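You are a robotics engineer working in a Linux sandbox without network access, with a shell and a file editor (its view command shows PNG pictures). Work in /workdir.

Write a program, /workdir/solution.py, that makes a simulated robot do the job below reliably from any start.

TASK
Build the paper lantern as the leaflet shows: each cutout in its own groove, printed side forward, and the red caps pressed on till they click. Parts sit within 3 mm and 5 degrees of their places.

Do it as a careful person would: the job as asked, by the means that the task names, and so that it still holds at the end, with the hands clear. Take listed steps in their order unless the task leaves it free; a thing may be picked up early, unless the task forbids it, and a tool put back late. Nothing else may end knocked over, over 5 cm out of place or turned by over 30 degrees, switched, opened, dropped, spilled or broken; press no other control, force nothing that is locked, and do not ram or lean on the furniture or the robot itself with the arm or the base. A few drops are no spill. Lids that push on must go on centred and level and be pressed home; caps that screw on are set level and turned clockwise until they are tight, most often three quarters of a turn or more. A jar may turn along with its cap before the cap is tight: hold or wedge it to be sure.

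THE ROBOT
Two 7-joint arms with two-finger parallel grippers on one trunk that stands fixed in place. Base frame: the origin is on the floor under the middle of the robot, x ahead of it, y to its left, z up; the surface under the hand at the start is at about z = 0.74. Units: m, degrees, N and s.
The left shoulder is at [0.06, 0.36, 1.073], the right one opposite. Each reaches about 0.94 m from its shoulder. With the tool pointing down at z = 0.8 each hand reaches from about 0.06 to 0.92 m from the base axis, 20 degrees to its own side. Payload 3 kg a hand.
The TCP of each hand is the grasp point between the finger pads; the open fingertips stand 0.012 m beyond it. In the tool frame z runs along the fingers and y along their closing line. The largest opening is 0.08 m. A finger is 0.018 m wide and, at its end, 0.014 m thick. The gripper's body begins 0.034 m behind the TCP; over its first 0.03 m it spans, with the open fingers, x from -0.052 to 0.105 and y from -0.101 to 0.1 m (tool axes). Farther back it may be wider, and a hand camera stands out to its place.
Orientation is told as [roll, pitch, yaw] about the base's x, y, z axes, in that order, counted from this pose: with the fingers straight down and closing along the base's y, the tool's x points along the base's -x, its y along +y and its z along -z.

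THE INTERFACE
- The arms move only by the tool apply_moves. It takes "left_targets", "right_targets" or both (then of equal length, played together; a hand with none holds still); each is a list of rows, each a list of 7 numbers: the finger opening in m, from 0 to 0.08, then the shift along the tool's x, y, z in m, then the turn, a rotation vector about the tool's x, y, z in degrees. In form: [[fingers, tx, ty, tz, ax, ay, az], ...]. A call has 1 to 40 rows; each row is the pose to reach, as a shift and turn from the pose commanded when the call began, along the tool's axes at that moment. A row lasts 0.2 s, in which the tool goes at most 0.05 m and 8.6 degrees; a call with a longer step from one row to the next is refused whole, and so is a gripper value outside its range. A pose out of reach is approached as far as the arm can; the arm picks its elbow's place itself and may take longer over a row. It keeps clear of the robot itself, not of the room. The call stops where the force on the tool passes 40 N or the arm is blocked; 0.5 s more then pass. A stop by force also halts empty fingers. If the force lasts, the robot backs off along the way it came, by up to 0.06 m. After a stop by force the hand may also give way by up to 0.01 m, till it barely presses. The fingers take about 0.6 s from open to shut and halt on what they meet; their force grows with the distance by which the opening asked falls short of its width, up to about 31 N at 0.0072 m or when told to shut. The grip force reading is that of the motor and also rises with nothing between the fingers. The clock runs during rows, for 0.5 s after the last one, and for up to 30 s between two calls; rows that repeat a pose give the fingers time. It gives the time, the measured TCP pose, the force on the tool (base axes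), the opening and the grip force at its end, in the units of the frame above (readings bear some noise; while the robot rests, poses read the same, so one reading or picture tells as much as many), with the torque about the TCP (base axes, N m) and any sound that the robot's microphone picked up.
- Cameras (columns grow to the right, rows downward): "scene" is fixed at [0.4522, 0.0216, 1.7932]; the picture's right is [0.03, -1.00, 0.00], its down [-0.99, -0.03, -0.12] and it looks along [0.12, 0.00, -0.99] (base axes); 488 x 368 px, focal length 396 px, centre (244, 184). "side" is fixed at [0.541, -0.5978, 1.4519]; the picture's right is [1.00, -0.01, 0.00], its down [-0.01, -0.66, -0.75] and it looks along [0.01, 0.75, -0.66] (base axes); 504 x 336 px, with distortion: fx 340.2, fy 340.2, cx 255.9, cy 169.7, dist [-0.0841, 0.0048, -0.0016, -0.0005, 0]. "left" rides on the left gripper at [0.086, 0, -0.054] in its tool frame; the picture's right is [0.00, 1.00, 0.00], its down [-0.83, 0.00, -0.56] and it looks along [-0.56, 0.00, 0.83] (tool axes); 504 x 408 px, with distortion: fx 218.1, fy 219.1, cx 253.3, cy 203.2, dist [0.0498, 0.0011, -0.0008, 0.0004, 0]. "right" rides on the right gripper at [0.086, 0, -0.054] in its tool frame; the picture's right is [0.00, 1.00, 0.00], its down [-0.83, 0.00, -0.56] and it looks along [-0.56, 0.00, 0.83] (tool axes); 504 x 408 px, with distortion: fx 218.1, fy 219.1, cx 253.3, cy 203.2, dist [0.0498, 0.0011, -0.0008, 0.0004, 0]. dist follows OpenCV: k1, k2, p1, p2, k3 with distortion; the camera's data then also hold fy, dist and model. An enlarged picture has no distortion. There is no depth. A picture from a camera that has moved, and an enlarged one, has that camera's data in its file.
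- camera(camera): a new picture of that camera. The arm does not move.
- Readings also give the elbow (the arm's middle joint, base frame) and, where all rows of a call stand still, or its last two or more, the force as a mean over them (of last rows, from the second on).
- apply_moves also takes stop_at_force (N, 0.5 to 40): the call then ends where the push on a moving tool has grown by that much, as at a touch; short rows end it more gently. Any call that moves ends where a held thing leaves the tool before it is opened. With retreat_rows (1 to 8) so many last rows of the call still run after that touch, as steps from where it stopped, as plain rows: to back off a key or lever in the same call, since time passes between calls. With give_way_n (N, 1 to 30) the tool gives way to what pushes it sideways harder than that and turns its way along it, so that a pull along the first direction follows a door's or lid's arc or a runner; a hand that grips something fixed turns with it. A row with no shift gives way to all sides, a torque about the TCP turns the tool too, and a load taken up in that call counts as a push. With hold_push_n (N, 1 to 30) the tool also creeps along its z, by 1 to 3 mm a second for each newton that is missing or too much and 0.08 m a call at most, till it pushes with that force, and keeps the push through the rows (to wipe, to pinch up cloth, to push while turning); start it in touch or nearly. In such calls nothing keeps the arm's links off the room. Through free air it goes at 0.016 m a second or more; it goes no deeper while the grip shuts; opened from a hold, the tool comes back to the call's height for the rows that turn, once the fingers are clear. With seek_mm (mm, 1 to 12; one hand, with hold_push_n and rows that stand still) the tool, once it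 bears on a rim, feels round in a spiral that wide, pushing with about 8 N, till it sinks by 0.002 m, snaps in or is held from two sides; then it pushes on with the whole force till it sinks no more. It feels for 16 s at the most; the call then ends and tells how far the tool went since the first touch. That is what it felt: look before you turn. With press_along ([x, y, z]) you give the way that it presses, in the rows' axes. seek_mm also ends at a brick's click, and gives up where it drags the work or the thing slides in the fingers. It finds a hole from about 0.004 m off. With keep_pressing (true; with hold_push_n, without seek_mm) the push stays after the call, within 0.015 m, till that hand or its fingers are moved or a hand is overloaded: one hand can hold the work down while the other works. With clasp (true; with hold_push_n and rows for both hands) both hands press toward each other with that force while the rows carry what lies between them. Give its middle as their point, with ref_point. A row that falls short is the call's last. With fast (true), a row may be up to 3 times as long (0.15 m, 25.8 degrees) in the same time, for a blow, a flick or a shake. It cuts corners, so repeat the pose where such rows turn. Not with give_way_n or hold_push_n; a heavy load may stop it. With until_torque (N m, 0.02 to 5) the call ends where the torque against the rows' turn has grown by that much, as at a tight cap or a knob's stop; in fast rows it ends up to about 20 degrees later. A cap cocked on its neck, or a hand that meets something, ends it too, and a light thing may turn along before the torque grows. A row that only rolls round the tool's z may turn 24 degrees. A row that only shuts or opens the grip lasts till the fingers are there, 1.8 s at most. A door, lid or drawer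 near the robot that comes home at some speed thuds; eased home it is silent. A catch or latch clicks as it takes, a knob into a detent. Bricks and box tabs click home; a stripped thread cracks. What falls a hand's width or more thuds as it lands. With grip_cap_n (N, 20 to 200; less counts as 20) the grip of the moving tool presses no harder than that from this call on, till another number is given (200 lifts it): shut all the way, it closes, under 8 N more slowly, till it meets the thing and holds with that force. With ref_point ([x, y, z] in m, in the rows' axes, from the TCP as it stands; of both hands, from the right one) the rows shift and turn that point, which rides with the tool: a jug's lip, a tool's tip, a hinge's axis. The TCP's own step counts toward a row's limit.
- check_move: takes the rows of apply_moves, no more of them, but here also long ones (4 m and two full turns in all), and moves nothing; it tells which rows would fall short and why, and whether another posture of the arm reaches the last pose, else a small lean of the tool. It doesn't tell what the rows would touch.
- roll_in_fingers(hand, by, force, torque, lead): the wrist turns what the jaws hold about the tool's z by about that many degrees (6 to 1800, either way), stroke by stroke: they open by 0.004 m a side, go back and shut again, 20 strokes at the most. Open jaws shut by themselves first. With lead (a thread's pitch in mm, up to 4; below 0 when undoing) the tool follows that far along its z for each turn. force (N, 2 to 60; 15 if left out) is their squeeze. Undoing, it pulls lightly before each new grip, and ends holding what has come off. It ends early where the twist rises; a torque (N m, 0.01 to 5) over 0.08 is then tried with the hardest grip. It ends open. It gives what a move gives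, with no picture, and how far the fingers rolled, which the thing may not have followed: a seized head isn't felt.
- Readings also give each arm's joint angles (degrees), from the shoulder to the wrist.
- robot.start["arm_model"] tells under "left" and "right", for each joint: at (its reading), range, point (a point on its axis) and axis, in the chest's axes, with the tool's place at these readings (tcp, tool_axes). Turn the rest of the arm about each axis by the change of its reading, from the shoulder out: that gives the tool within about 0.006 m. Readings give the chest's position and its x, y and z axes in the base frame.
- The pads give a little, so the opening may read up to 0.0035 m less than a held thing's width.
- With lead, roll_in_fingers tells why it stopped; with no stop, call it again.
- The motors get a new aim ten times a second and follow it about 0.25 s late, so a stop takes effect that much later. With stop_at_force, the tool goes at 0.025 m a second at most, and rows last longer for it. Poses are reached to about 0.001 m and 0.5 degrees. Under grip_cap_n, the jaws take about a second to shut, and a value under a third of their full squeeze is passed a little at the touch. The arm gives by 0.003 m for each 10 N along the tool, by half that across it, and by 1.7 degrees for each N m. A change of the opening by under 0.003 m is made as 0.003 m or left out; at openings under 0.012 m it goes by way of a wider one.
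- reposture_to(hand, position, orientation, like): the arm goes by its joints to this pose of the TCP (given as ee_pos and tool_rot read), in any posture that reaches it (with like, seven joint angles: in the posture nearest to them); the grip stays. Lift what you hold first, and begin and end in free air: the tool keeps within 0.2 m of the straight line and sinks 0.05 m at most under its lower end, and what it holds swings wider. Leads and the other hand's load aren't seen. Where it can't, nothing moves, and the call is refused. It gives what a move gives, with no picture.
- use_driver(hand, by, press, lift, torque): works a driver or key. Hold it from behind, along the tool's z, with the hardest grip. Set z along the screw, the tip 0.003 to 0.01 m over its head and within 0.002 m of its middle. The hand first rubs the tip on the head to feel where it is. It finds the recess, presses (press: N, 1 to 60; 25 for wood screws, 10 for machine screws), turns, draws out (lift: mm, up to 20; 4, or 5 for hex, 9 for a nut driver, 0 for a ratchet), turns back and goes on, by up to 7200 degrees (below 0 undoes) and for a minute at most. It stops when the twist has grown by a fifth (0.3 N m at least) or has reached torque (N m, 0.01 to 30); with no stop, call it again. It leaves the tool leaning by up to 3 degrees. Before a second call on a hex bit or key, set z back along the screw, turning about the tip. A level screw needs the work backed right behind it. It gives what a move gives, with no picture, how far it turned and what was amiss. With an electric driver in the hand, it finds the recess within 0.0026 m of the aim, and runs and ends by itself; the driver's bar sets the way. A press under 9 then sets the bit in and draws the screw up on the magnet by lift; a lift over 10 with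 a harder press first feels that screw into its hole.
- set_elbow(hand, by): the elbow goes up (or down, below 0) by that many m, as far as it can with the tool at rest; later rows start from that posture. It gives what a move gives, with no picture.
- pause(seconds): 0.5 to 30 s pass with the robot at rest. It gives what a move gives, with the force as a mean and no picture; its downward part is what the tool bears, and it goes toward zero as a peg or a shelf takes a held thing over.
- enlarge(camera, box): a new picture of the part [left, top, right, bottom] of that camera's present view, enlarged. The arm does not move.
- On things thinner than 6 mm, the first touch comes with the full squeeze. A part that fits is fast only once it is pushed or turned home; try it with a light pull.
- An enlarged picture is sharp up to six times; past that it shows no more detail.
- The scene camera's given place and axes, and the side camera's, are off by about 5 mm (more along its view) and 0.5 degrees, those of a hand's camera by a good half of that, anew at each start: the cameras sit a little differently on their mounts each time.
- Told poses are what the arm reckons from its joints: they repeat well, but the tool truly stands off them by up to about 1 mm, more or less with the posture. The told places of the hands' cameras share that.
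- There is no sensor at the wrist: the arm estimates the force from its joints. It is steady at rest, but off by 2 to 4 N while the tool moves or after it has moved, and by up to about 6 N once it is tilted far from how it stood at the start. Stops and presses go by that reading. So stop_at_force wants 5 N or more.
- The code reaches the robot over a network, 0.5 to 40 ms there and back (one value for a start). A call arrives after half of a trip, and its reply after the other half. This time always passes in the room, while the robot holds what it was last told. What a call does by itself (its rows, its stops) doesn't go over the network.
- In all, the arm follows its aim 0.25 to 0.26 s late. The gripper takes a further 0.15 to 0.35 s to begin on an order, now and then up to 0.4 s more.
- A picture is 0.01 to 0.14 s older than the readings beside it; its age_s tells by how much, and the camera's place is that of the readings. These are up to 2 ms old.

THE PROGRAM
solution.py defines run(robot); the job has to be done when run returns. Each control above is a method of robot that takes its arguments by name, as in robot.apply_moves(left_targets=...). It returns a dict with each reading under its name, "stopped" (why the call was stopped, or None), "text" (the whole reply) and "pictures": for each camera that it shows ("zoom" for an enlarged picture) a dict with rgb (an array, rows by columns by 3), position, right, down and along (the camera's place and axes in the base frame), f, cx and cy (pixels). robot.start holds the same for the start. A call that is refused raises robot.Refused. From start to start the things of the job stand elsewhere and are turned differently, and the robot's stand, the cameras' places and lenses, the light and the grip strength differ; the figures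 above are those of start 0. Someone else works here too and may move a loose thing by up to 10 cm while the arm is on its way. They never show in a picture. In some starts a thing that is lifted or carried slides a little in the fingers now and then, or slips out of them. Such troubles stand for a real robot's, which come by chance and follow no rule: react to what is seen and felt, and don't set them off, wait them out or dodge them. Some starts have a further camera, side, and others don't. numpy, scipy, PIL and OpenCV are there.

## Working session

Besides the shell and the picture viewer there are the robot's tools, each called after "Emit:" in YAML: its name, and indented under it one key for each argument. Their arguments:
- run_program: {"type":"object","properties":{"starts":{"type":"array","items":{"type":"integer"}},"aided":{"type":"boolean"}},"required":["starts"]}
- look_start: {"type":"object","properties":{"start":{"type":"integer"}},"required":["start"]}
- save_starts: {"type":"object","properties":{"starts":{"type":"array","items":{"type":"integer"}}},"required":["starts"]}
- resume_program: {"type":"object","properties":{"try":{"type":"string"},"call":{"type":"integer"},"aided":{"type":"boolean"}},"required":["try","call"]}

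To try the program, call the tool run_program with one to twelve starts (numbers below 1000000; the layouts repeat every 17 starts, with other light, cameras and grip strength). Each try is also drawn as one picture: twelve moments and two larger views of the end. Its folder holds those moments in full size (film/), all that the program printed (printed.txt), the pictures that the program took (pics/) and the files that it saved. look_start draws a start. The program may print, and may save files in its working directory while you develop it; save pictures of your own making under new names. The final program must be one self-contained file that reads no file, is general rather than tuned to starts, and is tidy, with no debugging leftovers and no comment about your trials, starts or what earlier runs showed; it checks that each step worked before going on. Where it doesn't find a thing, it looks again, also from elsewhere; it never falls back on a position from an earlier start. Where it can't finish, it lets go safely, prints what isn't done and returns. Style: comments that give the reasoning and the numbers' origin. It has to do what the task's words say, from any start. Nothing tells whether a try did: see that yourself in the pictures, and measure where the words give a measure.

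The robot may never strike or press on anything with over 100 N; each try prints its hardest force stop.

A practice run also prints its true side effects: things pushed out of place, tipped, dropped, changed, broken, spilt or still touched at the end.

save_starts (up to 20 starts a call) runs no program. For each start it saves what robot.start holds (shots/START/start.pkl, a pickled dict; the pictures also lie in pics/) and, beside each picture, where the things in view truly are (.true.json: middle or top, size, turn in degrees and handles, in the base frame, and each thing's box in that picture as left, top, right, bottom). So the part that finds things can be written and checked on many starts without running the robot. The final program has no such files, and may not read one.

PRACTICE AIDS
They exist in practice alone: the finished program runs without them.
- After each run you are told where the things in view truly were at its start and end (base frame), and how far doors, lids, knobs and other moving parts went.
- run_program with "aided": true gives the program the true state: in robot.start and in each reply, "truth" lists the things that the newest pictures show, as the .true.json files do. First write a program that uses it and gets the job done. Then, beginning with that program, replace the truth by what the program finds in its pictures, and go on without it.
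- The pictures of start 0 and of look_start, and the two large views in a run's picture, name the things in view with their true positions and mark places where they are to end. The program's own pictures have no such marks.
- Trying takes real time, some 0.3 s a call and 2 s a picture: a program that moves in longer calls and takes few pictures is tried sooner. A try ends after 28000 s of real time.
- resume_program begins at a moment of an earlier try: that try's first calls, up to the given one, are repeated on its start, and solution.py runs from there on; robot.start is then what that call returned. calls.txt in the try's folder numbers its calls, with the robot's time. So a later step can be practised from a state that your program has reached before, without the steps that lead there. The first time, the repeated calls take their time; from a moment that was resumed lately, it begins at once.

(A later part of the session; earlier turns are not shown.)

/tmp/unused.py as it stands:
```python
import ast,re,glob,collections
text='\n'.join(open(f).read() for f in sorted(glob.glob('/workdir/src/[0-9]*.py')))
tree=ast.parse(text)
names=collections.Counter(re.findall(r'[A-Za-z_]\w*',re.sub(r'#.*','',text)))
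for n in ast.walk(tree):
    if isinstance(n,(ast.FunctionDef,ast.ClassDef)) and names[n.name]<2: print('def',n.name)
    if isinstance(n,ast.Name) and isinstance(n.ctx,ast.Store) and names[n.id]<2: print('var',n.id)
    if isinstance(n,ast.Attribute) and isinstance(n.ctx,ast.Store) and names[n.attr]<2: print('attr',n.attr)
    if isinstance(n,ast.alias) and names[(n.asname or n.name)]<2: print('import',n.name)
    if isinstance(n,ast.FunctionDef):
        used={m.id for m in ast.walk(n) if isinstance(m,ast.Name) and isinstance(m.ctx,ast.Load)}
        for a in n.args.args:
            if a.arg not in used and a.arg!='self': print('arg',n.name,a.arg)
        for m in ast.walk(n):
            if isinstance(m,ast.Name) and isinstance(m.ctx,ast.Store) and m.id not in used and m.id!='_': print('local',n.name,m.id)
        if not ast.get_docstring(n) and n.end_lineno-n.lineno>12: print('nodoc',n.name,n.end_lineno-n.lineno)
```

```bash
cd /workdir && awk '$1>=304 && $1<=332' runs/038_start8/log.txt | grep -v "fit \[299" | sed 's/{.stop_at_force.: 8.0}/T/; s/{.hand.*}//' | cut -c1-165
```

```text
304 535.2   hunt [299, 301, 304] forest [709 258 813]37 [775 258 725]89 [707 363 920]20 cpu 4.7
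304 535.2 plan forest left grasp [-35.0 0.0 101.0] lean 0 width 2.06 odd False tool tilt 37 cpu 0.4
304 535.2 take 
305 542.1     apply l 4 [22.1 -5.9 6.4 13.2]  -> [686.2 216.4 1029.5] F [0.2 0.1 -0.8] w 21.8 g 0 
306 543.4     apply l 4 [22.1 -1.9 8.6 12.9]  -> [682.7 224.4 1016.9] F [-0.6 0.9 -0.1] w 21.8 g 0 
307 544.8     apply l 4 [22.1 3.0 8.5 12.9]  -> [678.2 232.4 1004.1] F [0.0 0.9 -0.5] w 21.8 g 0 
308 546.1     apply l 4 [22.1 7.0 6.0 12.8]  -> [674.7 240.6 991.0] F [-0.7 0.9 -0.2] w 21.8 g 0 
309 547.4     apply l 4 [22.1 9.5 1.7 12.5]  -> [670.7 248.1 978.5] F [-0.2 -0.1 1.3] w 21.8 g 0 
310 548.7     apply l 4 [22.1 9.8 -3.3 12.3]  -> [666.6 256.4 964.9] F [-0.3 0.8 0.5] w 21.8 g 0 
311 550.1     apply l 4 [22.1 7.3 -7.8 11.7]  -> [662.7 263.8 951.1] F [-0.8 -0.6 0.3] w 21.8 g 0 
312 551.0     apply l 2 [22.1 0.1 0.1 -0.1]  -> [662.7 264.0 951.2] F [-0.8 -0.5 0.5] w 21.8 g 0 
313 554.0     apply l 4 [22.1 -17.5 -25.7 42.2] T -> [662.7 264.4 899.5] F [-0.1 0.8 2.8] w 21.8 g 0 
313 554.0 close_on 
314 554.8     apply l 1 [22.1 -0.2 -0.0 15.1]  -> [669.7 268.5 887.7] F [-1.0 0.4 0.3] w 21.8 g 0 
315 556.7     apply l 3 [22.1 -0.1 -0.2 25.3] T -> [683.2 276.9 866.8] F [-1.0 0.7 0.9] w 21.8 g 0 
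316 557.8     apply l 1 [0.0 0.0 0.0 0.0]  -> [683.9 276.4 868.0] F [0.6 0.0 2.9] w 3.0 g 35 
316 557.8 way_out [0.50 -0.07 0.86] cpu 0.0
317 561.0     apply l 13 [0.0 11.5 51.9 -27.8] {'give_way_n': 8.0} -> [713.5 272.0 918.5] F [-1.5 1.4 -1.1] w 1.5 g 35 
318 562.5     apply l 5 [0.0 37.6 55.0 -90.7]  -> [712.5 271.8 1031.1] F [0.3 -0.1 -2.4] w 1.5 g 35 
318 562.5 set_in left  
319 563.9     apply l 4 [0.0 -53.3 -36.8 -40.2]  -> [663.1 213.1 1026.8] F [1.2 1.3 1.1] w 1.5 g 35 
320 565.2     apply l 4 [0.0 -58.9 -48.1 -10.4]  -> [613.9 156.0 1014.3] F [0.7 2.1 0.2] w 1.5 g 35 
320 565.2       off seat [-0.0 -0.2 151.4][-0.2 0.1 0.1]
321 566.2     apply l 2 [0.0 0.1 -0.1 0.2]  -> [613.9 156.1 1014.2] F [0.9 1.9 0.4] w 1.5 g 35 
321 566.2       off seat [-0.1 -0.1 151.3][-0.2 0.1 0.2]
323 566.2   fit [322, 323] frame 0.89/853 moved [-0.2 0.3 -0.3][0.1 0.0 0.0] at [614.4 120.7 746.7] -90.0 tilt 0.2
323 566.2   fit [323] corners 0.50/6 moved [0.4 0.0 0.3][-0.0 0.1 0.0] at [-35.8 0.0 101.1] 180.0 tilt 0.1
323 566.2 show_card left
324 569.8     apply l 14 [0.0 -95.2 -195.1 -66.8]  -> [418.9 60.7 1079.4] F [2.2 0.7 -0.7] w 1.5 g 35 
325 574.0     apply r 18 [80.0 -70.1 209.9 -45.6]  -> [420.3 -199.9 1147.9] F [-0.1 1.3 -1.8] w 79.5 g 0 
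326 575.1     set_e r 1 [0.0 0.0 0.0 0.0]  -> [419.5 -199.2 1148.1] F [-1.3 3.1 -0.8] w 79.5 g 0 right hand out of reach, approached as far as the arm can: row 1
327 575.1   fit [327] forest 0.99/163 moved [-0.3 0.7 0.3][-0.0 -0.0 -0.0] at [419.5 61.7 1080.5] 179.8 tilt 179.2
327 575.1   fit [327] finger 1.00/19 moved [0.5 -0.0 -1.7][0.0 -0.0 0.0] at [419.2 61.0 1080.6] 179.8 tilt 179.8
328 577.7     repos r 1 [0.0 0.0 0.0 0.0]  -> [349.9 -410.2 1102.7] F [1.0 -0.1 0.3] w 79.5 g 0 
329 581.3     apply l 14 [0.0 -194.2 95.9 65.0]  -> [613.6 156.0 1014.8] F [0.5 1.3 -0.4] w 1.5 g 36 
329 581.3       off seat [0.4 0.8 152.6][0.3 -0.3 -0.0]
331 581.3   fit [330, 331] frame 0.93/809 moved [-0.0 -0.2 -0.1][0.0 0.0 0.0] at [614.8 120.7 746.6] -89.9 tilt 0.2
331 581.3   fit [331] corners 1.00/6 moved [-0.3 0.0 0.2][-0.0 0.2 0.0] at [-37.6 0.0 100.3] 180.0 tilt 0.8
332 584.1     apply l 4 [0.0 -0.5 -1.3 42.1] T -> [612.9 156.5 972.8] F [-0.2 0.9 1.1] w 0.0 g 27 heard: thud | stopped in row 4 (left hand): the held thing left the
332 584.1 TROUBLE the forest slipped out of the fingers
332 584.1 find_again forest 
```

```bash
cd /workdir && ls && awk 'length>120' src/*.py | head; python /tmp/unused.py; wc -l src/*.py; ls runs | tail -5; cat dev/cfg.py
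```

```text
dev
log.txt
pics
runs
shots
solution.py
src
start0
v
def run
nodoc __init__ 22
nodoc __init__ 13
nodoc __init__ 32
    23 src/00_head.py
   222 src/10_geometry.py
   133 src/20_parts.py
   232 src/30_vision.py
    55 src/35_search.py
   261 src/40_arm.py
   168 src/45_kinds.py
   130 src/47_colour.py
   164 src/50_bench.py
   310 src/55_finder.py
   163 src/58_planner.py
   399 src/60_builder.py
  2260 total
037_start8
038_start112
038_start117
038_start6
038_start8
SEED = 5
STEPS = ('tealight', 'roof', 'cap') + CARD_ORDER
DROPS = ('tealight', 'cap')
LATE = (0.5, 1.0)
```

```bash
cd /workdir && cat src/60_builder.py
```

```text
# ----------------------------------------------------------------------------------------------
# Building
# ----------------------------------------------------------------------------------------------

ALIGNED = 0.6    # degrees. Any turn of the tool misses by about 0.3, so a smaller error is only made up for by a shift


def in_frame(x, y, z, yaws):
    return [upright(x * MM, y * MM, z * MM, yaw) for yaw in yaws]


def between_pads(part, held):
    """The pads turn a part square to them and bring it to the middle."""
    axis = held[:3, 1] if part.kind is CARDS else held[:3, 2]
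    squared = (0, np.sign(axis[1]), 0) if part.kind is CARDS else axis * (1, 0, 1)
    held = pose(rotation=swing(axis, unit(squared))) @ held
    return shifted(held, (0, -held[1, 3], 0))


class Builder:
    def __init__(self, robot):
        self.bench = Bench(robot)
        self.finder, self.planner = Finder(self.bench), Planner(self.bench)

    # -- Taking a part

    def take(self, plan):
        """Look at the part from above and again from just over it, since it may have been moved; then lift it.
        One that needs an odd grip may not show from there, but has just been searched for."""
        bench, part, hand = self.bench, plan.part, plan.hand
        corners = apply(part.T, part.shape.bounds)
        astray = part.kind is CARDS and not part.stand    # edge-on it would tell less than the search has
        bench.rise(hand)
        hand.opening = opening_for(part, plan.width)
        bench.travel(hand, shifted(backed(part.T @ plan.grasp, APPROACH[-1]), UP * 0.05))
        views = [] if astray else [hand.look(corners)]
        for body in filter(None, (part.stand, part)):
            if views and not bench.refit(views, body, 6) and not plan.odd:
                raise Trouble(f"the {body.name} isn't where it was", body)
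        if not hand.move(backed(part.T @ plan.grasp, APPROACH[-1]), rest=2, stop_at_force=TOUCH):
            raise Trouble(f"something is in the way above the {part.name}", part)
        if views:
            views.append(hand.look(corners))
            if not (bench.refit(views[-1:], part, enough=0.55) and bench.refit(views, part) or plan.odd):
                raise Trouble(f"the {part.name} isn't where it was", part.stand or part)
            part.T = bench.lifted(part)
        self.close_on(plan)
        part.rested_at = hand.T @ part.T
        if astray:
            hand.move(shifted(hand.T, 0.06 * self.planner.way_out(hand)), step=0.005, give_way_n=TOUCH)
        bench.rise(hand)

    def close_on(self, plan):
        """Go the last bit along the fingers and shut them on the part."""
        part, hand, grasp = plan.part, plan.hand, plan.part.T @ plan.grasp
        hand.move(backed(grasp, 0.025))
        if part.kind is CARDS and plan.width != CARDS.width:
            # Across a bar: till it lies on the middle of the pads, or the fingertips touch what it lies on.
            free = hand.move(backed(grasp, -7 * MM), step=0.002, stop_at_force=5)
        else:
            free = hand.move(grasp, rest=2, stop_at_force=TOUCH)
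        if not free:    # fingertips that bear on something would jam as they shut
            hand.move(backed(hand.T, 0.4 * MM), rest=1)
        # A touch in the last 4 mm is the floor's, or the force reading's drift; one on the part comes sooner.
        x, y, z = (inverse(grasp) @ hand.T)[:3, 3] / MM
        arrived = np.hypot(x, y) < 2.5 and z > -4
        if arrived:
            hand.set_opening(0.0)
        # The pads give by up to 3.5 mm, and may turn a round part to its usual width. On nothing they read under 1 mm.
        least = (plan.width if part.kind is CARDS else min(plan.width, part.kind.width)) - 4
        if not arrived or not least < hand.width / MM < plan.width + 2.5:
            hand.set_opening(opening_for(part, plan.width))
            hand.move(backed(grasp, APPROACH[-1]), step=0.01)
            raise Trouble(f"the fingers {'missed' if arrived else 'met something at'} the {part.name}", part)
        held = inverse(hand.reading()) @ part.T
        part.loosen(part.kind.slack, between_pads(part, held) if plan.width == part.kind.width else held)
        part.hand, part.stand, part.seat, part.shown, part.odd_grip = hand, None, None, False, plan.odd
        hand.held, hand.held_width = part, hand.width

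    # -- Taking it anew, if it can't be set in as it is held

    def set_down(self, hand, T=None):
        """Set the held part down with the tool at this pose, else where it was taken from."""
        part = hand.held
        T = part.rested_at @ inverse(part.T) if T is None else T
        self.bench.travel(hand, T)
        hand.move(shifted(T, UP * 0.02), stop_at_force=TOUCH)
        hand.move(shifted(T, UP * -3 * MM), step=0.005, stop_at_force=TOUCH)
        hand.forget_load()
        hand.set_opening(hand.held_width + 13 * MM)
        hand.move(backed(hand.T, APPROACH[-1]), step=0.01)
        return part

    def hand_over(self, giver, seats):
        """Pass the held part to the other hand, which takes it as it is to be set in."""
        bench, part, taker = self.bench, giver.held, self.bench.other(giver)
        for _ in range(3):
            _, T, grip = self.planner.meeting(giver, part.T, self.planner.final_grips(taker, part.kind, seats), 8)
            if T is None:
                raise DeadEnd(f"the {taker.side} hand can't take the {part.name} over")
            bench.travel(giver, T)
            expected, bounds = giver.T @ part.T, part.shape.bounds
            corners, views = apply(expected, 1.4 * bounds - 0.4 * bounds.mean(0)), []
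            taker.opening = WIDE_OPEN
            for viewpoint in viewpoints(giver.T, part.T, grip):
                bench.travel(taker, viewpoint, alone=False)
                views.append(taker.look(corners))
            views.append(giver.look(corners))
            views[-1].blockers = []
            twin = Body(part.shape, expected, name=part.name)
            part.T = expected
            seen = self.finder.pin_down(views, part, twin, giver.bodies() + bench.bodies())
            part.T = inverse(giver.reading()) @ (twin.T if seen else expected)
            distance, angle = gap(twin.T @ grip, expected @ grip)
            if seen and distance < 0.025 and angle < 15:
                break
            self.step_back(taker)
        else:
            raise Trouble(f"the {part.name} can't be made out in the fingers")
        taker.opening = opening_for(part, part.kind.width)
        held, part.T = part.T, twin.T
        try:
            taker.move(backed(twin.T @ grip, APPROACH[-1]), rest=2)
            self.close_on(Plan(part, taker, grip, part.kind.width, False))
        except Trouble as trouble:
            part.T = held
            self.step_back(taker)
            raise Trouble(str(trouble))
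        giver.held = None
        giver.set_opening(giver.held_width + 12 * MM)
        self.step_back(giver)
        return taker

    def step_back(self, hand):
        """Out from the meeting of the hands, and so far to the side that it can swing freely."""
        clear = backed(hand.T, 0.07)
        hand.move(clear, shifted(clear, (0, 0.12 * hand.sign, 0)), step=0.02)
        self.bench.park(hand)

    # -- Watching the part in the fingers. It can only slide between the pads: along x, along z and about y

    def measure_load(self, hand, view):
        """Measure the held part, starting from its pose at the grasp (`prior`). The depth of a small thing shows
        poorly, so the simplest account that fits is taken: it has stayed, slid straight down, or turned as well."""
        part = hand.held
        view.blockers.remove(part)
        twin = Body(joined([(part.shape, part.prior)]), np.eye(4), hand=hand, name=part.name)
        snap([view], twin, grid_moves(z=np.arange(-3, 18, 0.3)), 0.4)
        slid = abs(twin.T[2, 3]) > 1.2 * MM
        twin.loosen((0.7, 0.4, 0.4, 0.5, 1, 0.5), twin.T if slid else np.eye(4))
        fit([view], [twin], reaches=(1.2, 0.8, 0.4))
        if twin.support < 0.75:
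            slides = grid_moves(spread(6, 1.5), z=spread(12, 1.5), about_y=spread(24, 2))
            # With only its end left between the pads, it can rock and spin too.
            rocks = grid_moves(z=spread(6, 1.5), about_x=spread(8, 1), about_z=spread(6, 1.5))
            fine = grid_moves(spread(1, 0.5), z=spread(1.5, 0.5), about_y=spread(3, 1))
            for moves, blur in ((slides, 0.9), (rocks, 0.9), (slides, 0.9), (fine, 0.3)):
                snap([view], twin, moves, blur)
            fit([view], [twin.loosen((2, 0.7, 2, 2, 4, 2))], reaches=(4, 2.5, 1.5, 1, 0.6, 0.4))
        if twin.support < 0.6:
            part.odd_grip = True
            raise Trouble(f"the {part.name} can't be made out in the fingers")
        part.T = twin.T @ part.prior

    def card_in_place(self, hand, view):
        """The hand's camera sees its card edge-on: all that tells is where the near end's two corners are."""
        card = hand.held
        view.blockers.remove(card)
        x = np.sign((inverse(card.T) @ MOUNT)[0, 3]) * CARD_HALF
        lines = [((x, y - 0.2, z), (x, y + 0.2, z)) for y in (-0.4, 0, 0.4) for z in (0, CARD_HEIGHT)]
        corners = Body(Shape(lines=lines), card.prior, (0.6, 0.01, 0.6, 0.01, 0.2, 0.01), hand, "corners")
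        # Black out all of another hue than the card's end, so that edges behind it don't pass for its corners.
        own = sample(view.smooth, view.project(apply(view.place(corners), [(x * MM, 0, CARD_HEIGHT / 2 * MM)]))[0])
        unlike = np.linalg.norm((tint(view.smooth) - tint(own))[..., :2], axis=2, keepdims=True)
        view.smooth *= np.clip(2 - unlike / 3, 0, 1)
        fit([view], [corners], reaches=(1.5, 0.8))
        card.T = corners.T
        return corners.support > 0.8

    def show_card(self, hand):
        """Hold the card before the other hand's camera, which sees its face and so how it has slid."""
        bench, card = self.bench, hand.held
        other = bench.other(hand)
        other.opening = WIDE_OPEN
        bench.travel(hand, pose((0.42, 0.06 * hand.sign, 1.08), FINGERS_DOWN))
        bench.travel(other, eye_pose(np.array([0.42, 0.30 * other.sign, 1.17]), -90 * other.sign, -20), alone=False)
        twin = Body(joined([(CARD, card.T)]), hand.reading(), name=card.name)
        view = other.look(apply(twin.T, twin.shape.bounds), margin=25)
        holder = hand.bodies()
        for reach, step, blur in ((16, 2, 1.5), (2, 0.5, 0.5)):
            snap([view], twin, grid_moves(spread(reach / 2, step), z=spread(reach, step),
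                                          about_y=spread(1.25 * reach, step)), blur, holder)
        fit([view], [twin.loosen((3, 0.7, 3, 0.2, 2, 0.2))], holder, (2, 1, 0.6))
        if twin.support < 0.6:
            raise Trouble(f"the {card.name} can't be made out in the fingers")
        # One arm's told pose may be 2 mm off in the other's camera, so the card is measured from the finger on it.
        tool = Body(finger_back(other.sign), hand.reading(), (2, 0.01, 2, 0.01, 0.01, 0.01), name="finger")
        fit([view], [tool], reaches=(2, 1.2, 0.6))
        card.loosen(card.slack, between_pads(card, inverse(tool.T) @ twin.T @ card.T))

    # -- Setting it in

    def sight(self, hand, seat, reach=0.0):
        """Measure the frame and the held part in the same pictures, so that the camera's errors cancel."""
        part, frame = hand.held, self.bench.frame
        load = apply(hand.T @ part.T, part.shape.bounds)
        views = [hand.look(np.vstack([load, apply(frame.T, FRAME.bounds)]))]
        if part.kind is CARDS:
            end = np.sign((inverse(part.T) @ MOUNT)[0, 3])
            near = np.array([[end * CARD_HALF, 0, 0], [end * CARD_HALF, 0, CARD_HEIGHT]]) * MM
            views.append(hand.look(apply(hand.T @ part.T, near), 25))
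        else:
            views.append(hand.look(np.vstack([load, apply(frame.T @ seat, part.shape.bounds)]), 25))
        self.locate_frame(views, reach)
        if part.kind is not CARDS:
            self.measure_load(hand, views[-1])
        elif not self.card_in_place(hand, views[-1]) and not part.shown:
            before = part.prior
            self.show_card(hand)
            # If it hasn't slid, its corners just don't show against what lies behind them.
            distance, angle = gap(before, part.prior)
            if distance < 1.2 * MM and angle < 0.6:
                part.loosen(part.slack, before).shown = True
            return False
        return True

    def locate_frame(self, views, reach):
        bench = self.bench
        if not bench.refit(views, bench.frame, reach, FLAT, 0.55):
            raise Trouble("the frame isn't where it was", bench.frame)

    def above(self, hand, seat, height, aside=0.0):
        """The tool's pose that holds its part so many mm over the seat, and aside along the cards."""
        place, held = self.bench.frame.T @ pose((aside * MM, 0, height * MM)) @ seat, hand.held.T
        if gap(hand.T @ held, place)[1] > ALIGNED:
            return place @ inverse(held)
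        return shifted(hand.T, place[:3, 3] - (hand.T @ held)[:3, 3])

    def aim(self, hand, seats):
        """Bring the held part to 6 mm over the place where it enters the frame, and say which seat that is."""
        bench, part = self.bench, hand.held
        seat, far, height = None, True, part.kind.entry + 6
        for _ in range(10):
            if far:
                seat = self.planner.best_seat(hand, part.kind, part.T, seats, bench.room())[1]
                if seat is None:
                    part.odd_grip = True
                    raise Trouble(f"the {hand.side} hand can't bring the {part.name} to its place")
                bench.travel(hand, self.above(hand, seat, height))
            elif not hand.move(self.above(hand, seat, height), rest=2, stop_at_force=TOUCH):
                raise Trouble(f"something is in the way above the {part.name}'s place")
            far = not self.sight(hand, seat, 6 * far)
            distance, angle = gap(hand.T, self.above(hand, seat, height))
            if not far and distance < 1.5 * MM and angle < ALIGNED:
                return seat
        raise Trouble(f"the {part.name} can't be lined up")

    def set_in(self, hand, seats):
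        """Lower the held part onto its seat and let go."""
        bench, part, kind = self.bench, hand.held, hand.held.kind
        seat = self.aim(hand, seats)
        end = letting_go(kind, part.T) / MM
        # A card has 0.9 mm to spare at each end. If it keeps catching, later attempts aim beside the middle.
        aside = (0, 0, 0, 0.7, -0.7, 1.4, -1.4)[part.catches % 7]
        hand.move(self.above(hand, seat, kind.entry + 5, aside), rest=1)
        # All but the cards go on till they touch down. A cap rubs on its pin, so it may push harder.
        hand.clicks = 0
        hand.move(self.above(hand, seat, end - 3 * (kind is not CARDS), aside), step=0.005,
                  stop_at_force=2 * TOUCH if kind is CAPS else TOUCH)
        short = (inverse(bench.frame.T @ seat) @ hand.reading() @ part.T)[2, 3] / MM - end
        if short > (5 if kind is CAPS else 2.5):
            part.catches += 1
            part.shown = False    # the knock may have turned it in the fingers
            hand.move(shifted(hand.T, UP * (kind.entry + 6 - end - short) * MM), step=0.01)
            raise Trouble(f"the {part.name} caught {short:.0f} mm short of its seat")
        if kind is CAPS and not hand.clicks:
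            hand.move(hand.T, rest=8, hold_push_n=25)
        hand.forget_load()
        part.seat, part.T, part.clicked = seat, bench.frame.T @ seat, hand.clicks > 0
        hand.set_opening(max(kind.width + 9, 14) * MM)
        return part

    # -- Checking, and pressing home what isn't

    def seated(self, part):
        """Look whether a part that was let go sits at its place: aslant across the cards, so that its height shows."""
        bench, frame = self.bench, self.bench.frame
        close = bench.look_at(part, 25, heading(frame.T) + np.array([60, 90, 120, 240, 270, 300]), distance=0.25)
        hand = next(h for h in bench.hands if h.mount is close.mount)
        self.locate_frame([close, hand.look(apply(frame.T, FRAME.bounds))], 3)
        place = frame.T @ part.seat
        part.loosen(part.kind.slack, place)
        found = bench.refit([close], part, 0, enough=0.6)
        seen, part.T = part.T, place
        return found and gap(seen, place)[0] < 3 * MM and angle_between(seen[:3, 2], place[:3, 2]) < 4

    def press(self, part, force):
        """Push on the top of a part in the frame with shut fingertips."""
        bench = self.bench
        top = bench.frame.T @ part.seat @ pose((0, 0, part.shape.bounds[:, 2].max() + FINGERTIP * MM))
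        poses = [top @ tool_at(0, 0, spin, 0) for spin in range(0, 360, 30)]
        _, hand, T = min(((h.strain(T) + gap(h.T, T)[0], h, T) for h in bench.hands for T in poses), key=lambda o: o[0])
        bench.rise(hand)
        hand.opening, hand.clicks = 0.0, 0
        bench.travel(hand, shifted(T, UP * 0.03))
        hand.move(shifted(T, UP * -2 * MM), step=0.005, stop_at_force=TOUCH)
        hand.move(hand.T, rest=10, hold_push_n=force)
        part.clicked |= hand.clicks > 0
        hand.move(shifted(hand.T, UP * 0.04))

    def confirm(self, part):
        """Make sure of a part that has been set in. If it isn't there after all, it counts as lost."""
        if part.kind is CAPS and not part.clicked:
            self.press(part, 30)
        if not self.seated(part):
            if part.kind is not TEALIGHTS:    # whose top is its flame
                self.press(part, 10)
            if not self.seated(part):
                raise Trouble(f"the {part.name} doesn't sit in its place", part)
        if part.kind is CAPS and not part.clicked:
            raise Trouble("the cap didn't click")

    # -- The leaflet's steps

    def find_again(self, body, seats):
        """Look for a thing that was dropped or moved. A part may even have fallen into its place."""
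        if not isinstance(body, Part):
            return self.finder.follow(body)
        frame, body.seat = self.bench.frame, None
        self.finder.search(body, [frame.T @ seat for seat in seats[::9]])
        for seat in seats:
            off = inverse(frame.T @ seat) @ body.T
            x, y, z = off[:3, 3] / MM
            if np.hypot(x, y) < 3 and z < body.kind.entry / 2 and np.linalg.norm(rotvec(off)) < 7:
                body.seat = seat

    def bring(self, name, seats):
        """Go on with whatever it takes next to get a part of this name into one of the seats."""
        bench = self.bench
        hand = next((h for h in bench.hands if h.held), None)
        if not hand:
            plan = self.planner.plan([p for p in bench.parts if p.name == name and p.seat is None], seats)
            self.take(plan)
            hand = plan.hand
        if hand.held.odd_grip and hand.held.needs_hand_over(-hand.held.T[2, :3]):
            hand = self.hand_over(hand, seats)
        elif hand.held.odd_grip:
            part = self.set_down(hand, self.planner.standing_place(hand))
            raise Trouble(f"the {name} had to be set down to be taken anew", part)
        return self.set_in(hand, seats)

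    def install(self, name, seats):
        """Bring one part of this name to one of those seats that are free. After a trouble, go on from what is left."""
        taken = [p.seat for p in self.bench.parts if p.name == name and p.seat is not None]
        seats = [s for s in seats if all(gap(s, other)[0] > 0.01 for other in taken)]
        part, lost, dead_ends = None, None, 0
        for _ in range(14):
            try:
                if lost:
                    self.find_again(lost, seats)
                    part, lost = lost if isinstance(lost, Part) else part, None
                if not part or part.seat is None:
                    part = self.bring(name, seats)
                return self.confirm(part)
            except Trouble as trouble:
                print(f"A setback: {trouble}.")
                lost = trouble.lost or lost
                dead_ends += isinstance(trouble, DeadEnd)
                if dead_ends == 3:
                    break
        raise Trouble(f"the {name} couldn't be built in")

    def build(self):
        """All the steps in the leaflet's order. However that ends, the hands then let go and get clear."""
        around = range(0, 360, 10)
        rings = [T for s in (-1, 1) for T in in_frame(s * RING_X, RING_Y, FLOOR, around)]
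        pins = [T for s in (-1, 1) for T in in_frame(s * PIN_X, 0, WALL_TOP + ROOF_PLATE, around)]
        grooves = [(name, in_frame(0, (3 - i) * GROOVE_PITCH, FLOOR, [0])) for i, name in enumerate(CARD_ORDER)]
        walls = in_frame(0, 0, WALL_TOP, (0, 180))
        steps = [("tealight", rings)] * 2 + grooves + [("roof", walls)] + [("cap", pins)] * 2
        try:
            self.finder.survey()
            while steps:
                self.install(*steps[0])
                del steps[0]
            print("The lantern is built.")
        except Trouble as trouble:
            print(f"Stopping, since {trouble}. Not in place: {', '.join(name for name, _ in steps)}.")
        for hand in sorted(self.bench.hands, key=lambda h: not h.held):
            try:
                if hand.held:
                    self.set_down(hand)
                self.bench.park(hand)
            except Trouble as trouble:
                print(f"The {hand.side} hand isn't clear, since {trouble}.")


def run(robot):
    Builder(robot).build()
```

```bash
cd /workdir && cat dev/slip.py; cat dev/hook.py | head -80; cat dev/sumry.py
```

```text
# ---- development only: let parts fall on their way, and see whether the program recovers ----
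_SL = dict(due=None, rng=None)
_play3 = Hand.play
def _slip(self, poses, **o):
    if self.held and _SL['due'] is not None and not o and gap(self.T, poses[-1])[0] > 0.05:
        if _SL['due'] == 0:
            _SL['due'] = None
            i = int(_SL['rng'].integers(max(1, len(poses) // 4), len(poses) + 1) if _SL['first'] else _SL['rng'].integers(max(2, len(poses) * LATE[0]), max(3, len(poses) * LATE[1])))
            poses = (poses + poses[-1:] * 3)[:i + 3]; back = inverse(self.T)
            rows = [[0.0 if j < len(poses) - 3 else self.held_width + 0.012, *map(float, (back @ T)[:3, 3]), *map(float, rotvec(back @ T))] for j, T in enumerate(poses)]
            self.robot.apply_moves(**{self.side + '_targets': rows})
            self.reply = self.robot.apply_moves(**{self.side + '_targets': [[0.0] * 7]})
            self.T = self.reading(); self.reply['text'] += ' left the tool'
            _log('DROPPED', self.held.name, 'row', i)
            _ST['alltruth'] = self.robot.camera(camera='scene').get('truth', []); t = [t for t in _ST['alltruth'] if self.held.name in t['name']]
            _log('   truth', [(t['name'], t['centre'], t['yaw'], t['tilt']) for t in t])
            self.check_load()
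        _SL['due'] -= 1
    return _play3(self, poses, **o)
Hand.play = _slip
_install = Builder.install
def _inst(self, name, seats):
    if _SL['rng'] is None:
        s = self.bench.left.robot.start
        _SL['rng'] = np.random.default_rng(int(s['pictures']['left']['rgb'].sum()) + SEED)
    if name not in STEPS: return
    _SL['due'] = int(_SL['rng'].random() < 0.8) if name in DROPS else None; _SL['first'] = _SL['due'] == 0
    try:
        _install(self, name, seats); _log('INSTALLED', name)
    except Trouble as t:
        _log('GAVE UP', name)
        for h in self.bench.hands:
            if h.held: self.set_down(h)
Builder.install = _inst

# ---- development only: log, record and draw ----
import pickle as _pk, time as _tm, os as _os, traceback as _tb, sys as _sys
_LOG = open(_os.environ.get('HOOKLOG', 'log.txt'), 'w'); _REC = []; _VIEWS = []; _ST = {'t': 0.0, 'n': 0, 'truth': {}}
def _log(*a): print(f"{_ST['n']:3d} {_ST['t']:5.1f}", *a, file=_LOG, flush=True)
def _v(x, n=1): return '[' + ' '.join(f'{v:.{n}f}' for v in np.ravel(x)) + ']'
def _p6(T): return _v(T[:3, 3] * 1000) + _v(rotvec(T))
class _Spy:
    def __init__(s, robot): s.r = robot; s.start = robot.start; s.Refused = robot.Refused; _REC.append(('start', None, s.pack(robot.start)))
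    def pack(s, o):
        o = dict(o)
        if 'pictures' in o: o['pictures'] = {k: {**p, 'rgb': cv2.imencode('.png', np.ascontiguousarray(p['rgb']))[1]} for k, p in o['pictures'].items()}
        return o
    def __getattr__(s, name):
        def call(**kw):
            o = getattr(s.r, name)(**kw); _ST['n'] += 1; _ST['t'] = o.get('time_s', _ST['t'])
            if not _os.environ.get('HOOKLOG'): _REC.append((name, kw, s.pack(o)))
            if name not in ('enlarge', 'camera'):
                side = 'left' if 'left_targets' in kw or kw.get('hand') == 'left' else 'right'
                extra = {k: v for k, v in kw.items() if 'targets' not in k}
                words = [l for l in o['text'].splitlines() if not l.startswith(('left_', 'right_', 'chest', 'time_s')) and 'joints allow' not in l]
                rows = kw.get(side + '_targets', [[0] * 7])
                _log('   ', name[:5], side[0], len(rows), _v(np.array(rows[-1][:4]) * 1000), extra or '', '->', _v(np.array(o[side + '_ee_pos']) * 1000), 'F', _v(o[side + '_force']), 'w %.1f g %.0f' % (o[side + '_width'] * 1000, o[side + '_grasp_force']), ' | '.join(words).split(';')[0].replace('the force on the tool changed by as much as was asked', 'touch')[:200])
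            return o
        return call
_View_init = View.__init__
def _vi(self, *a, **k):
    _View_init(self, *a, **k); self.number = _ST['n']
View.__init__ = _vi
_fit = fit
def fit(views, bodies, others=(), reaches=(4, 2, 1, 0.5), also_free=()):
    before = [b.T for b in bodies]
    O = _fit(views, bodies, others, reaches, also_free)
    for b, T in zip(bodies, before):
        _log('  fit', [v.number for v in views], b.name, '%.2f/%d' % (b.support, b.seen), 'moved', _p6(inverse(T) @ b.T), 'at', _v(b.T[:3, 3] * 1000), '%.1f tilt %.1f' % (heading(b.T), angle_between(b.T[:3, 2], -UP if b.hand else UP)))
    if _os.environ.get('HOOKDRAW'):
        for v in views:
            im = getattr(v, 'drawn', {}); v.drawn = im
            for b in bodies: im[b.name] = [(o.in_picture()[0], (np.abs(o.residuals()[0]) < 2.5 * o.residuals()[1]) & (o.quality > .15)) for o in O if o.view is v and o.body is b]
            pic = cv2.resize(np.ascontiguousarray(v.rgb), None, fx=2, fy=2, interpolation=cv2.INTER_CUBIC)
            for lst in im.values():
                for px, ok in lst:
                    for p, k in zip(px, ok): cv2.circle(pic, tuple(int(c) for c in ((p + .5) * 2 - .5) * 16), 20, (0, 255, 0) if k else (255, 0, 255), -1, cv2.LINE_AA, 4)
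            cv2.imwrite('%s/%03d.jpg' % (_os.environ['HOOKDRAW'], v.number), pic[..., ::-1])
    return O
def _wrap(cls, name, show=None):
    f = getattr(cls, name)
    def g(self, *a, **k):
        if not show: _log(name, *[getattr(x, 'name', getattr(x, 'side', x if isinstance(x, str) else '')) for x in a])
        t = _tm.process_time(); r = f(self, *a, **k)
        if show: _log(name, show(self, r, *a), 'cpu %.1f' % (_tm.process_time() - t))
        return r
    setattr(cls, name, g)
_wrap(Planner, 'plan', lambda s, p, *a: f"{p.part.name} {p.hand.side} grasp {_v(p.grasp[:3, 3] * 1000)} lean {angle_between(p.grasp[:3, 2], -UP):.0f} width {p.width} odd {p.odd} tool tilt {angle_between((p.part.T @ p.grasp)[:3, 2], -UP):.0f}")
_wrap(Planner, 'way_out', lambda s, r, *a: _v(r, 2))
_wrap(Planner, 'standing_place', lambda s, r, h: r is not None and f"{_p6(r)} tool tilt {angle_between(r[:3, 2], -UP):.0f} part tilt {angle_between((r @ h.held.T)[:3, 2], UP):.0f}")
_hunt = hunt
def hunt(views, part, *a):
    t = _tm.process_time(); r = _hunt(views, part, *a)
    _log('  hunt', [v.number for v in views], part.name, *[_v(apply(T, part.shape.bounds).mean(0) * 1000, 0) + '%.0f' % angle_between(T[:3, 2], UP) for T in r], 'cpu %.1f' % (_tm.process_time() - t))
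    return r
_wrap(Finder, 'calibrate', lambda s, r: ' '.join(_p6(inverse(MOUNT) @ h.mount.T) + _v(h.base[:3, 3] * 1000) for h in s.bench.hands))
for _c, _n in ((Builder, 'take'), (Builder, 'set_in'), (Builder, 'show_card'), (Builder, 'press'), (Finder, 'survey'), (Finder, 'examine'), (Builder, 'find_again'), (Builder, 'hand_over'), (Builder, 'set_down'), (Builder, 'close_on')):
    _wrap(_c, _n)
_Trouble_init = Trouble.__init__
def _ti(self, *a):
    _log('TROUBLE', a[0]); _Trouble_init(self, *a)
Trouble.__init__ = _ti
_run = run
def run(robot):
    try:
        _run(_Spy(robot))
    except BaseException:
        _log(_tb.format_exc()); raise
    finally:
        _log('end cpu %.0f' % _tm.process_time())
        if not _os.environ.get('HOOKLOG'): _pk.dump(_REC, open('rec.pkl', 'wb'))
_play = Hand.play
def _pl(self, poses, **o):
    r = _play(self, poses, **o)
"""sumry.py RUNPREFIX [-v]: events of each try"""
import sys,glob,re
for d in sorted(glob.glob('/workdir/runs/'+sys.argv[1]+'*')):
    print('==',d.split('/')[-1]); last=None; fits=[]
    for l in open(d+'/log.txt'):
        l=l.rstrip(); m=re.search(r'fit (\[.*?\]) (\S+) (\d\.\d\d)/(\d+) ',l)
        if m and fits and fits[0][1]==m[1] and m[2]==fits[0][2]: fits.append((int(m[4])*(float(m[3])-.55),m[1],m[2],l)); continue
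        if len(fits)>1 and fits[0][1].count(',')>=1 and '-v' in sys.argv and float(l.split()[1])>100:
            b=max(fits)[3]; print(re.sub(r'moved \S.*? at','at',b)[:150])
        fits=[(int(m[4])*(float(m[3])-.55),m[1],m[2],l)] if m else []
        if l[10:]==last or 'slipped' in l and 'TROUBLE' in l and last and 'truth' in last: continue
        if any(k in l for k in ('TROUBLE','DROPPED','INSTALLED','GAVE UP',' truth ','odd True','show_card','end cpu','Error','standing_place','hand_over')) or ' hunt ' in l and '-v' in sys.argv: print(l[:170].replace('battery ','')); last=l[10:]
        elif 'heard' in l and 'snap' not in l or 'out of reach' in l: print(l[:10],l[l.index('->'):][:150])
        elif m and m[2] in('frame',) and float(m[3])<.65 and float(l.split()[1])>100: print(l[:150])
```

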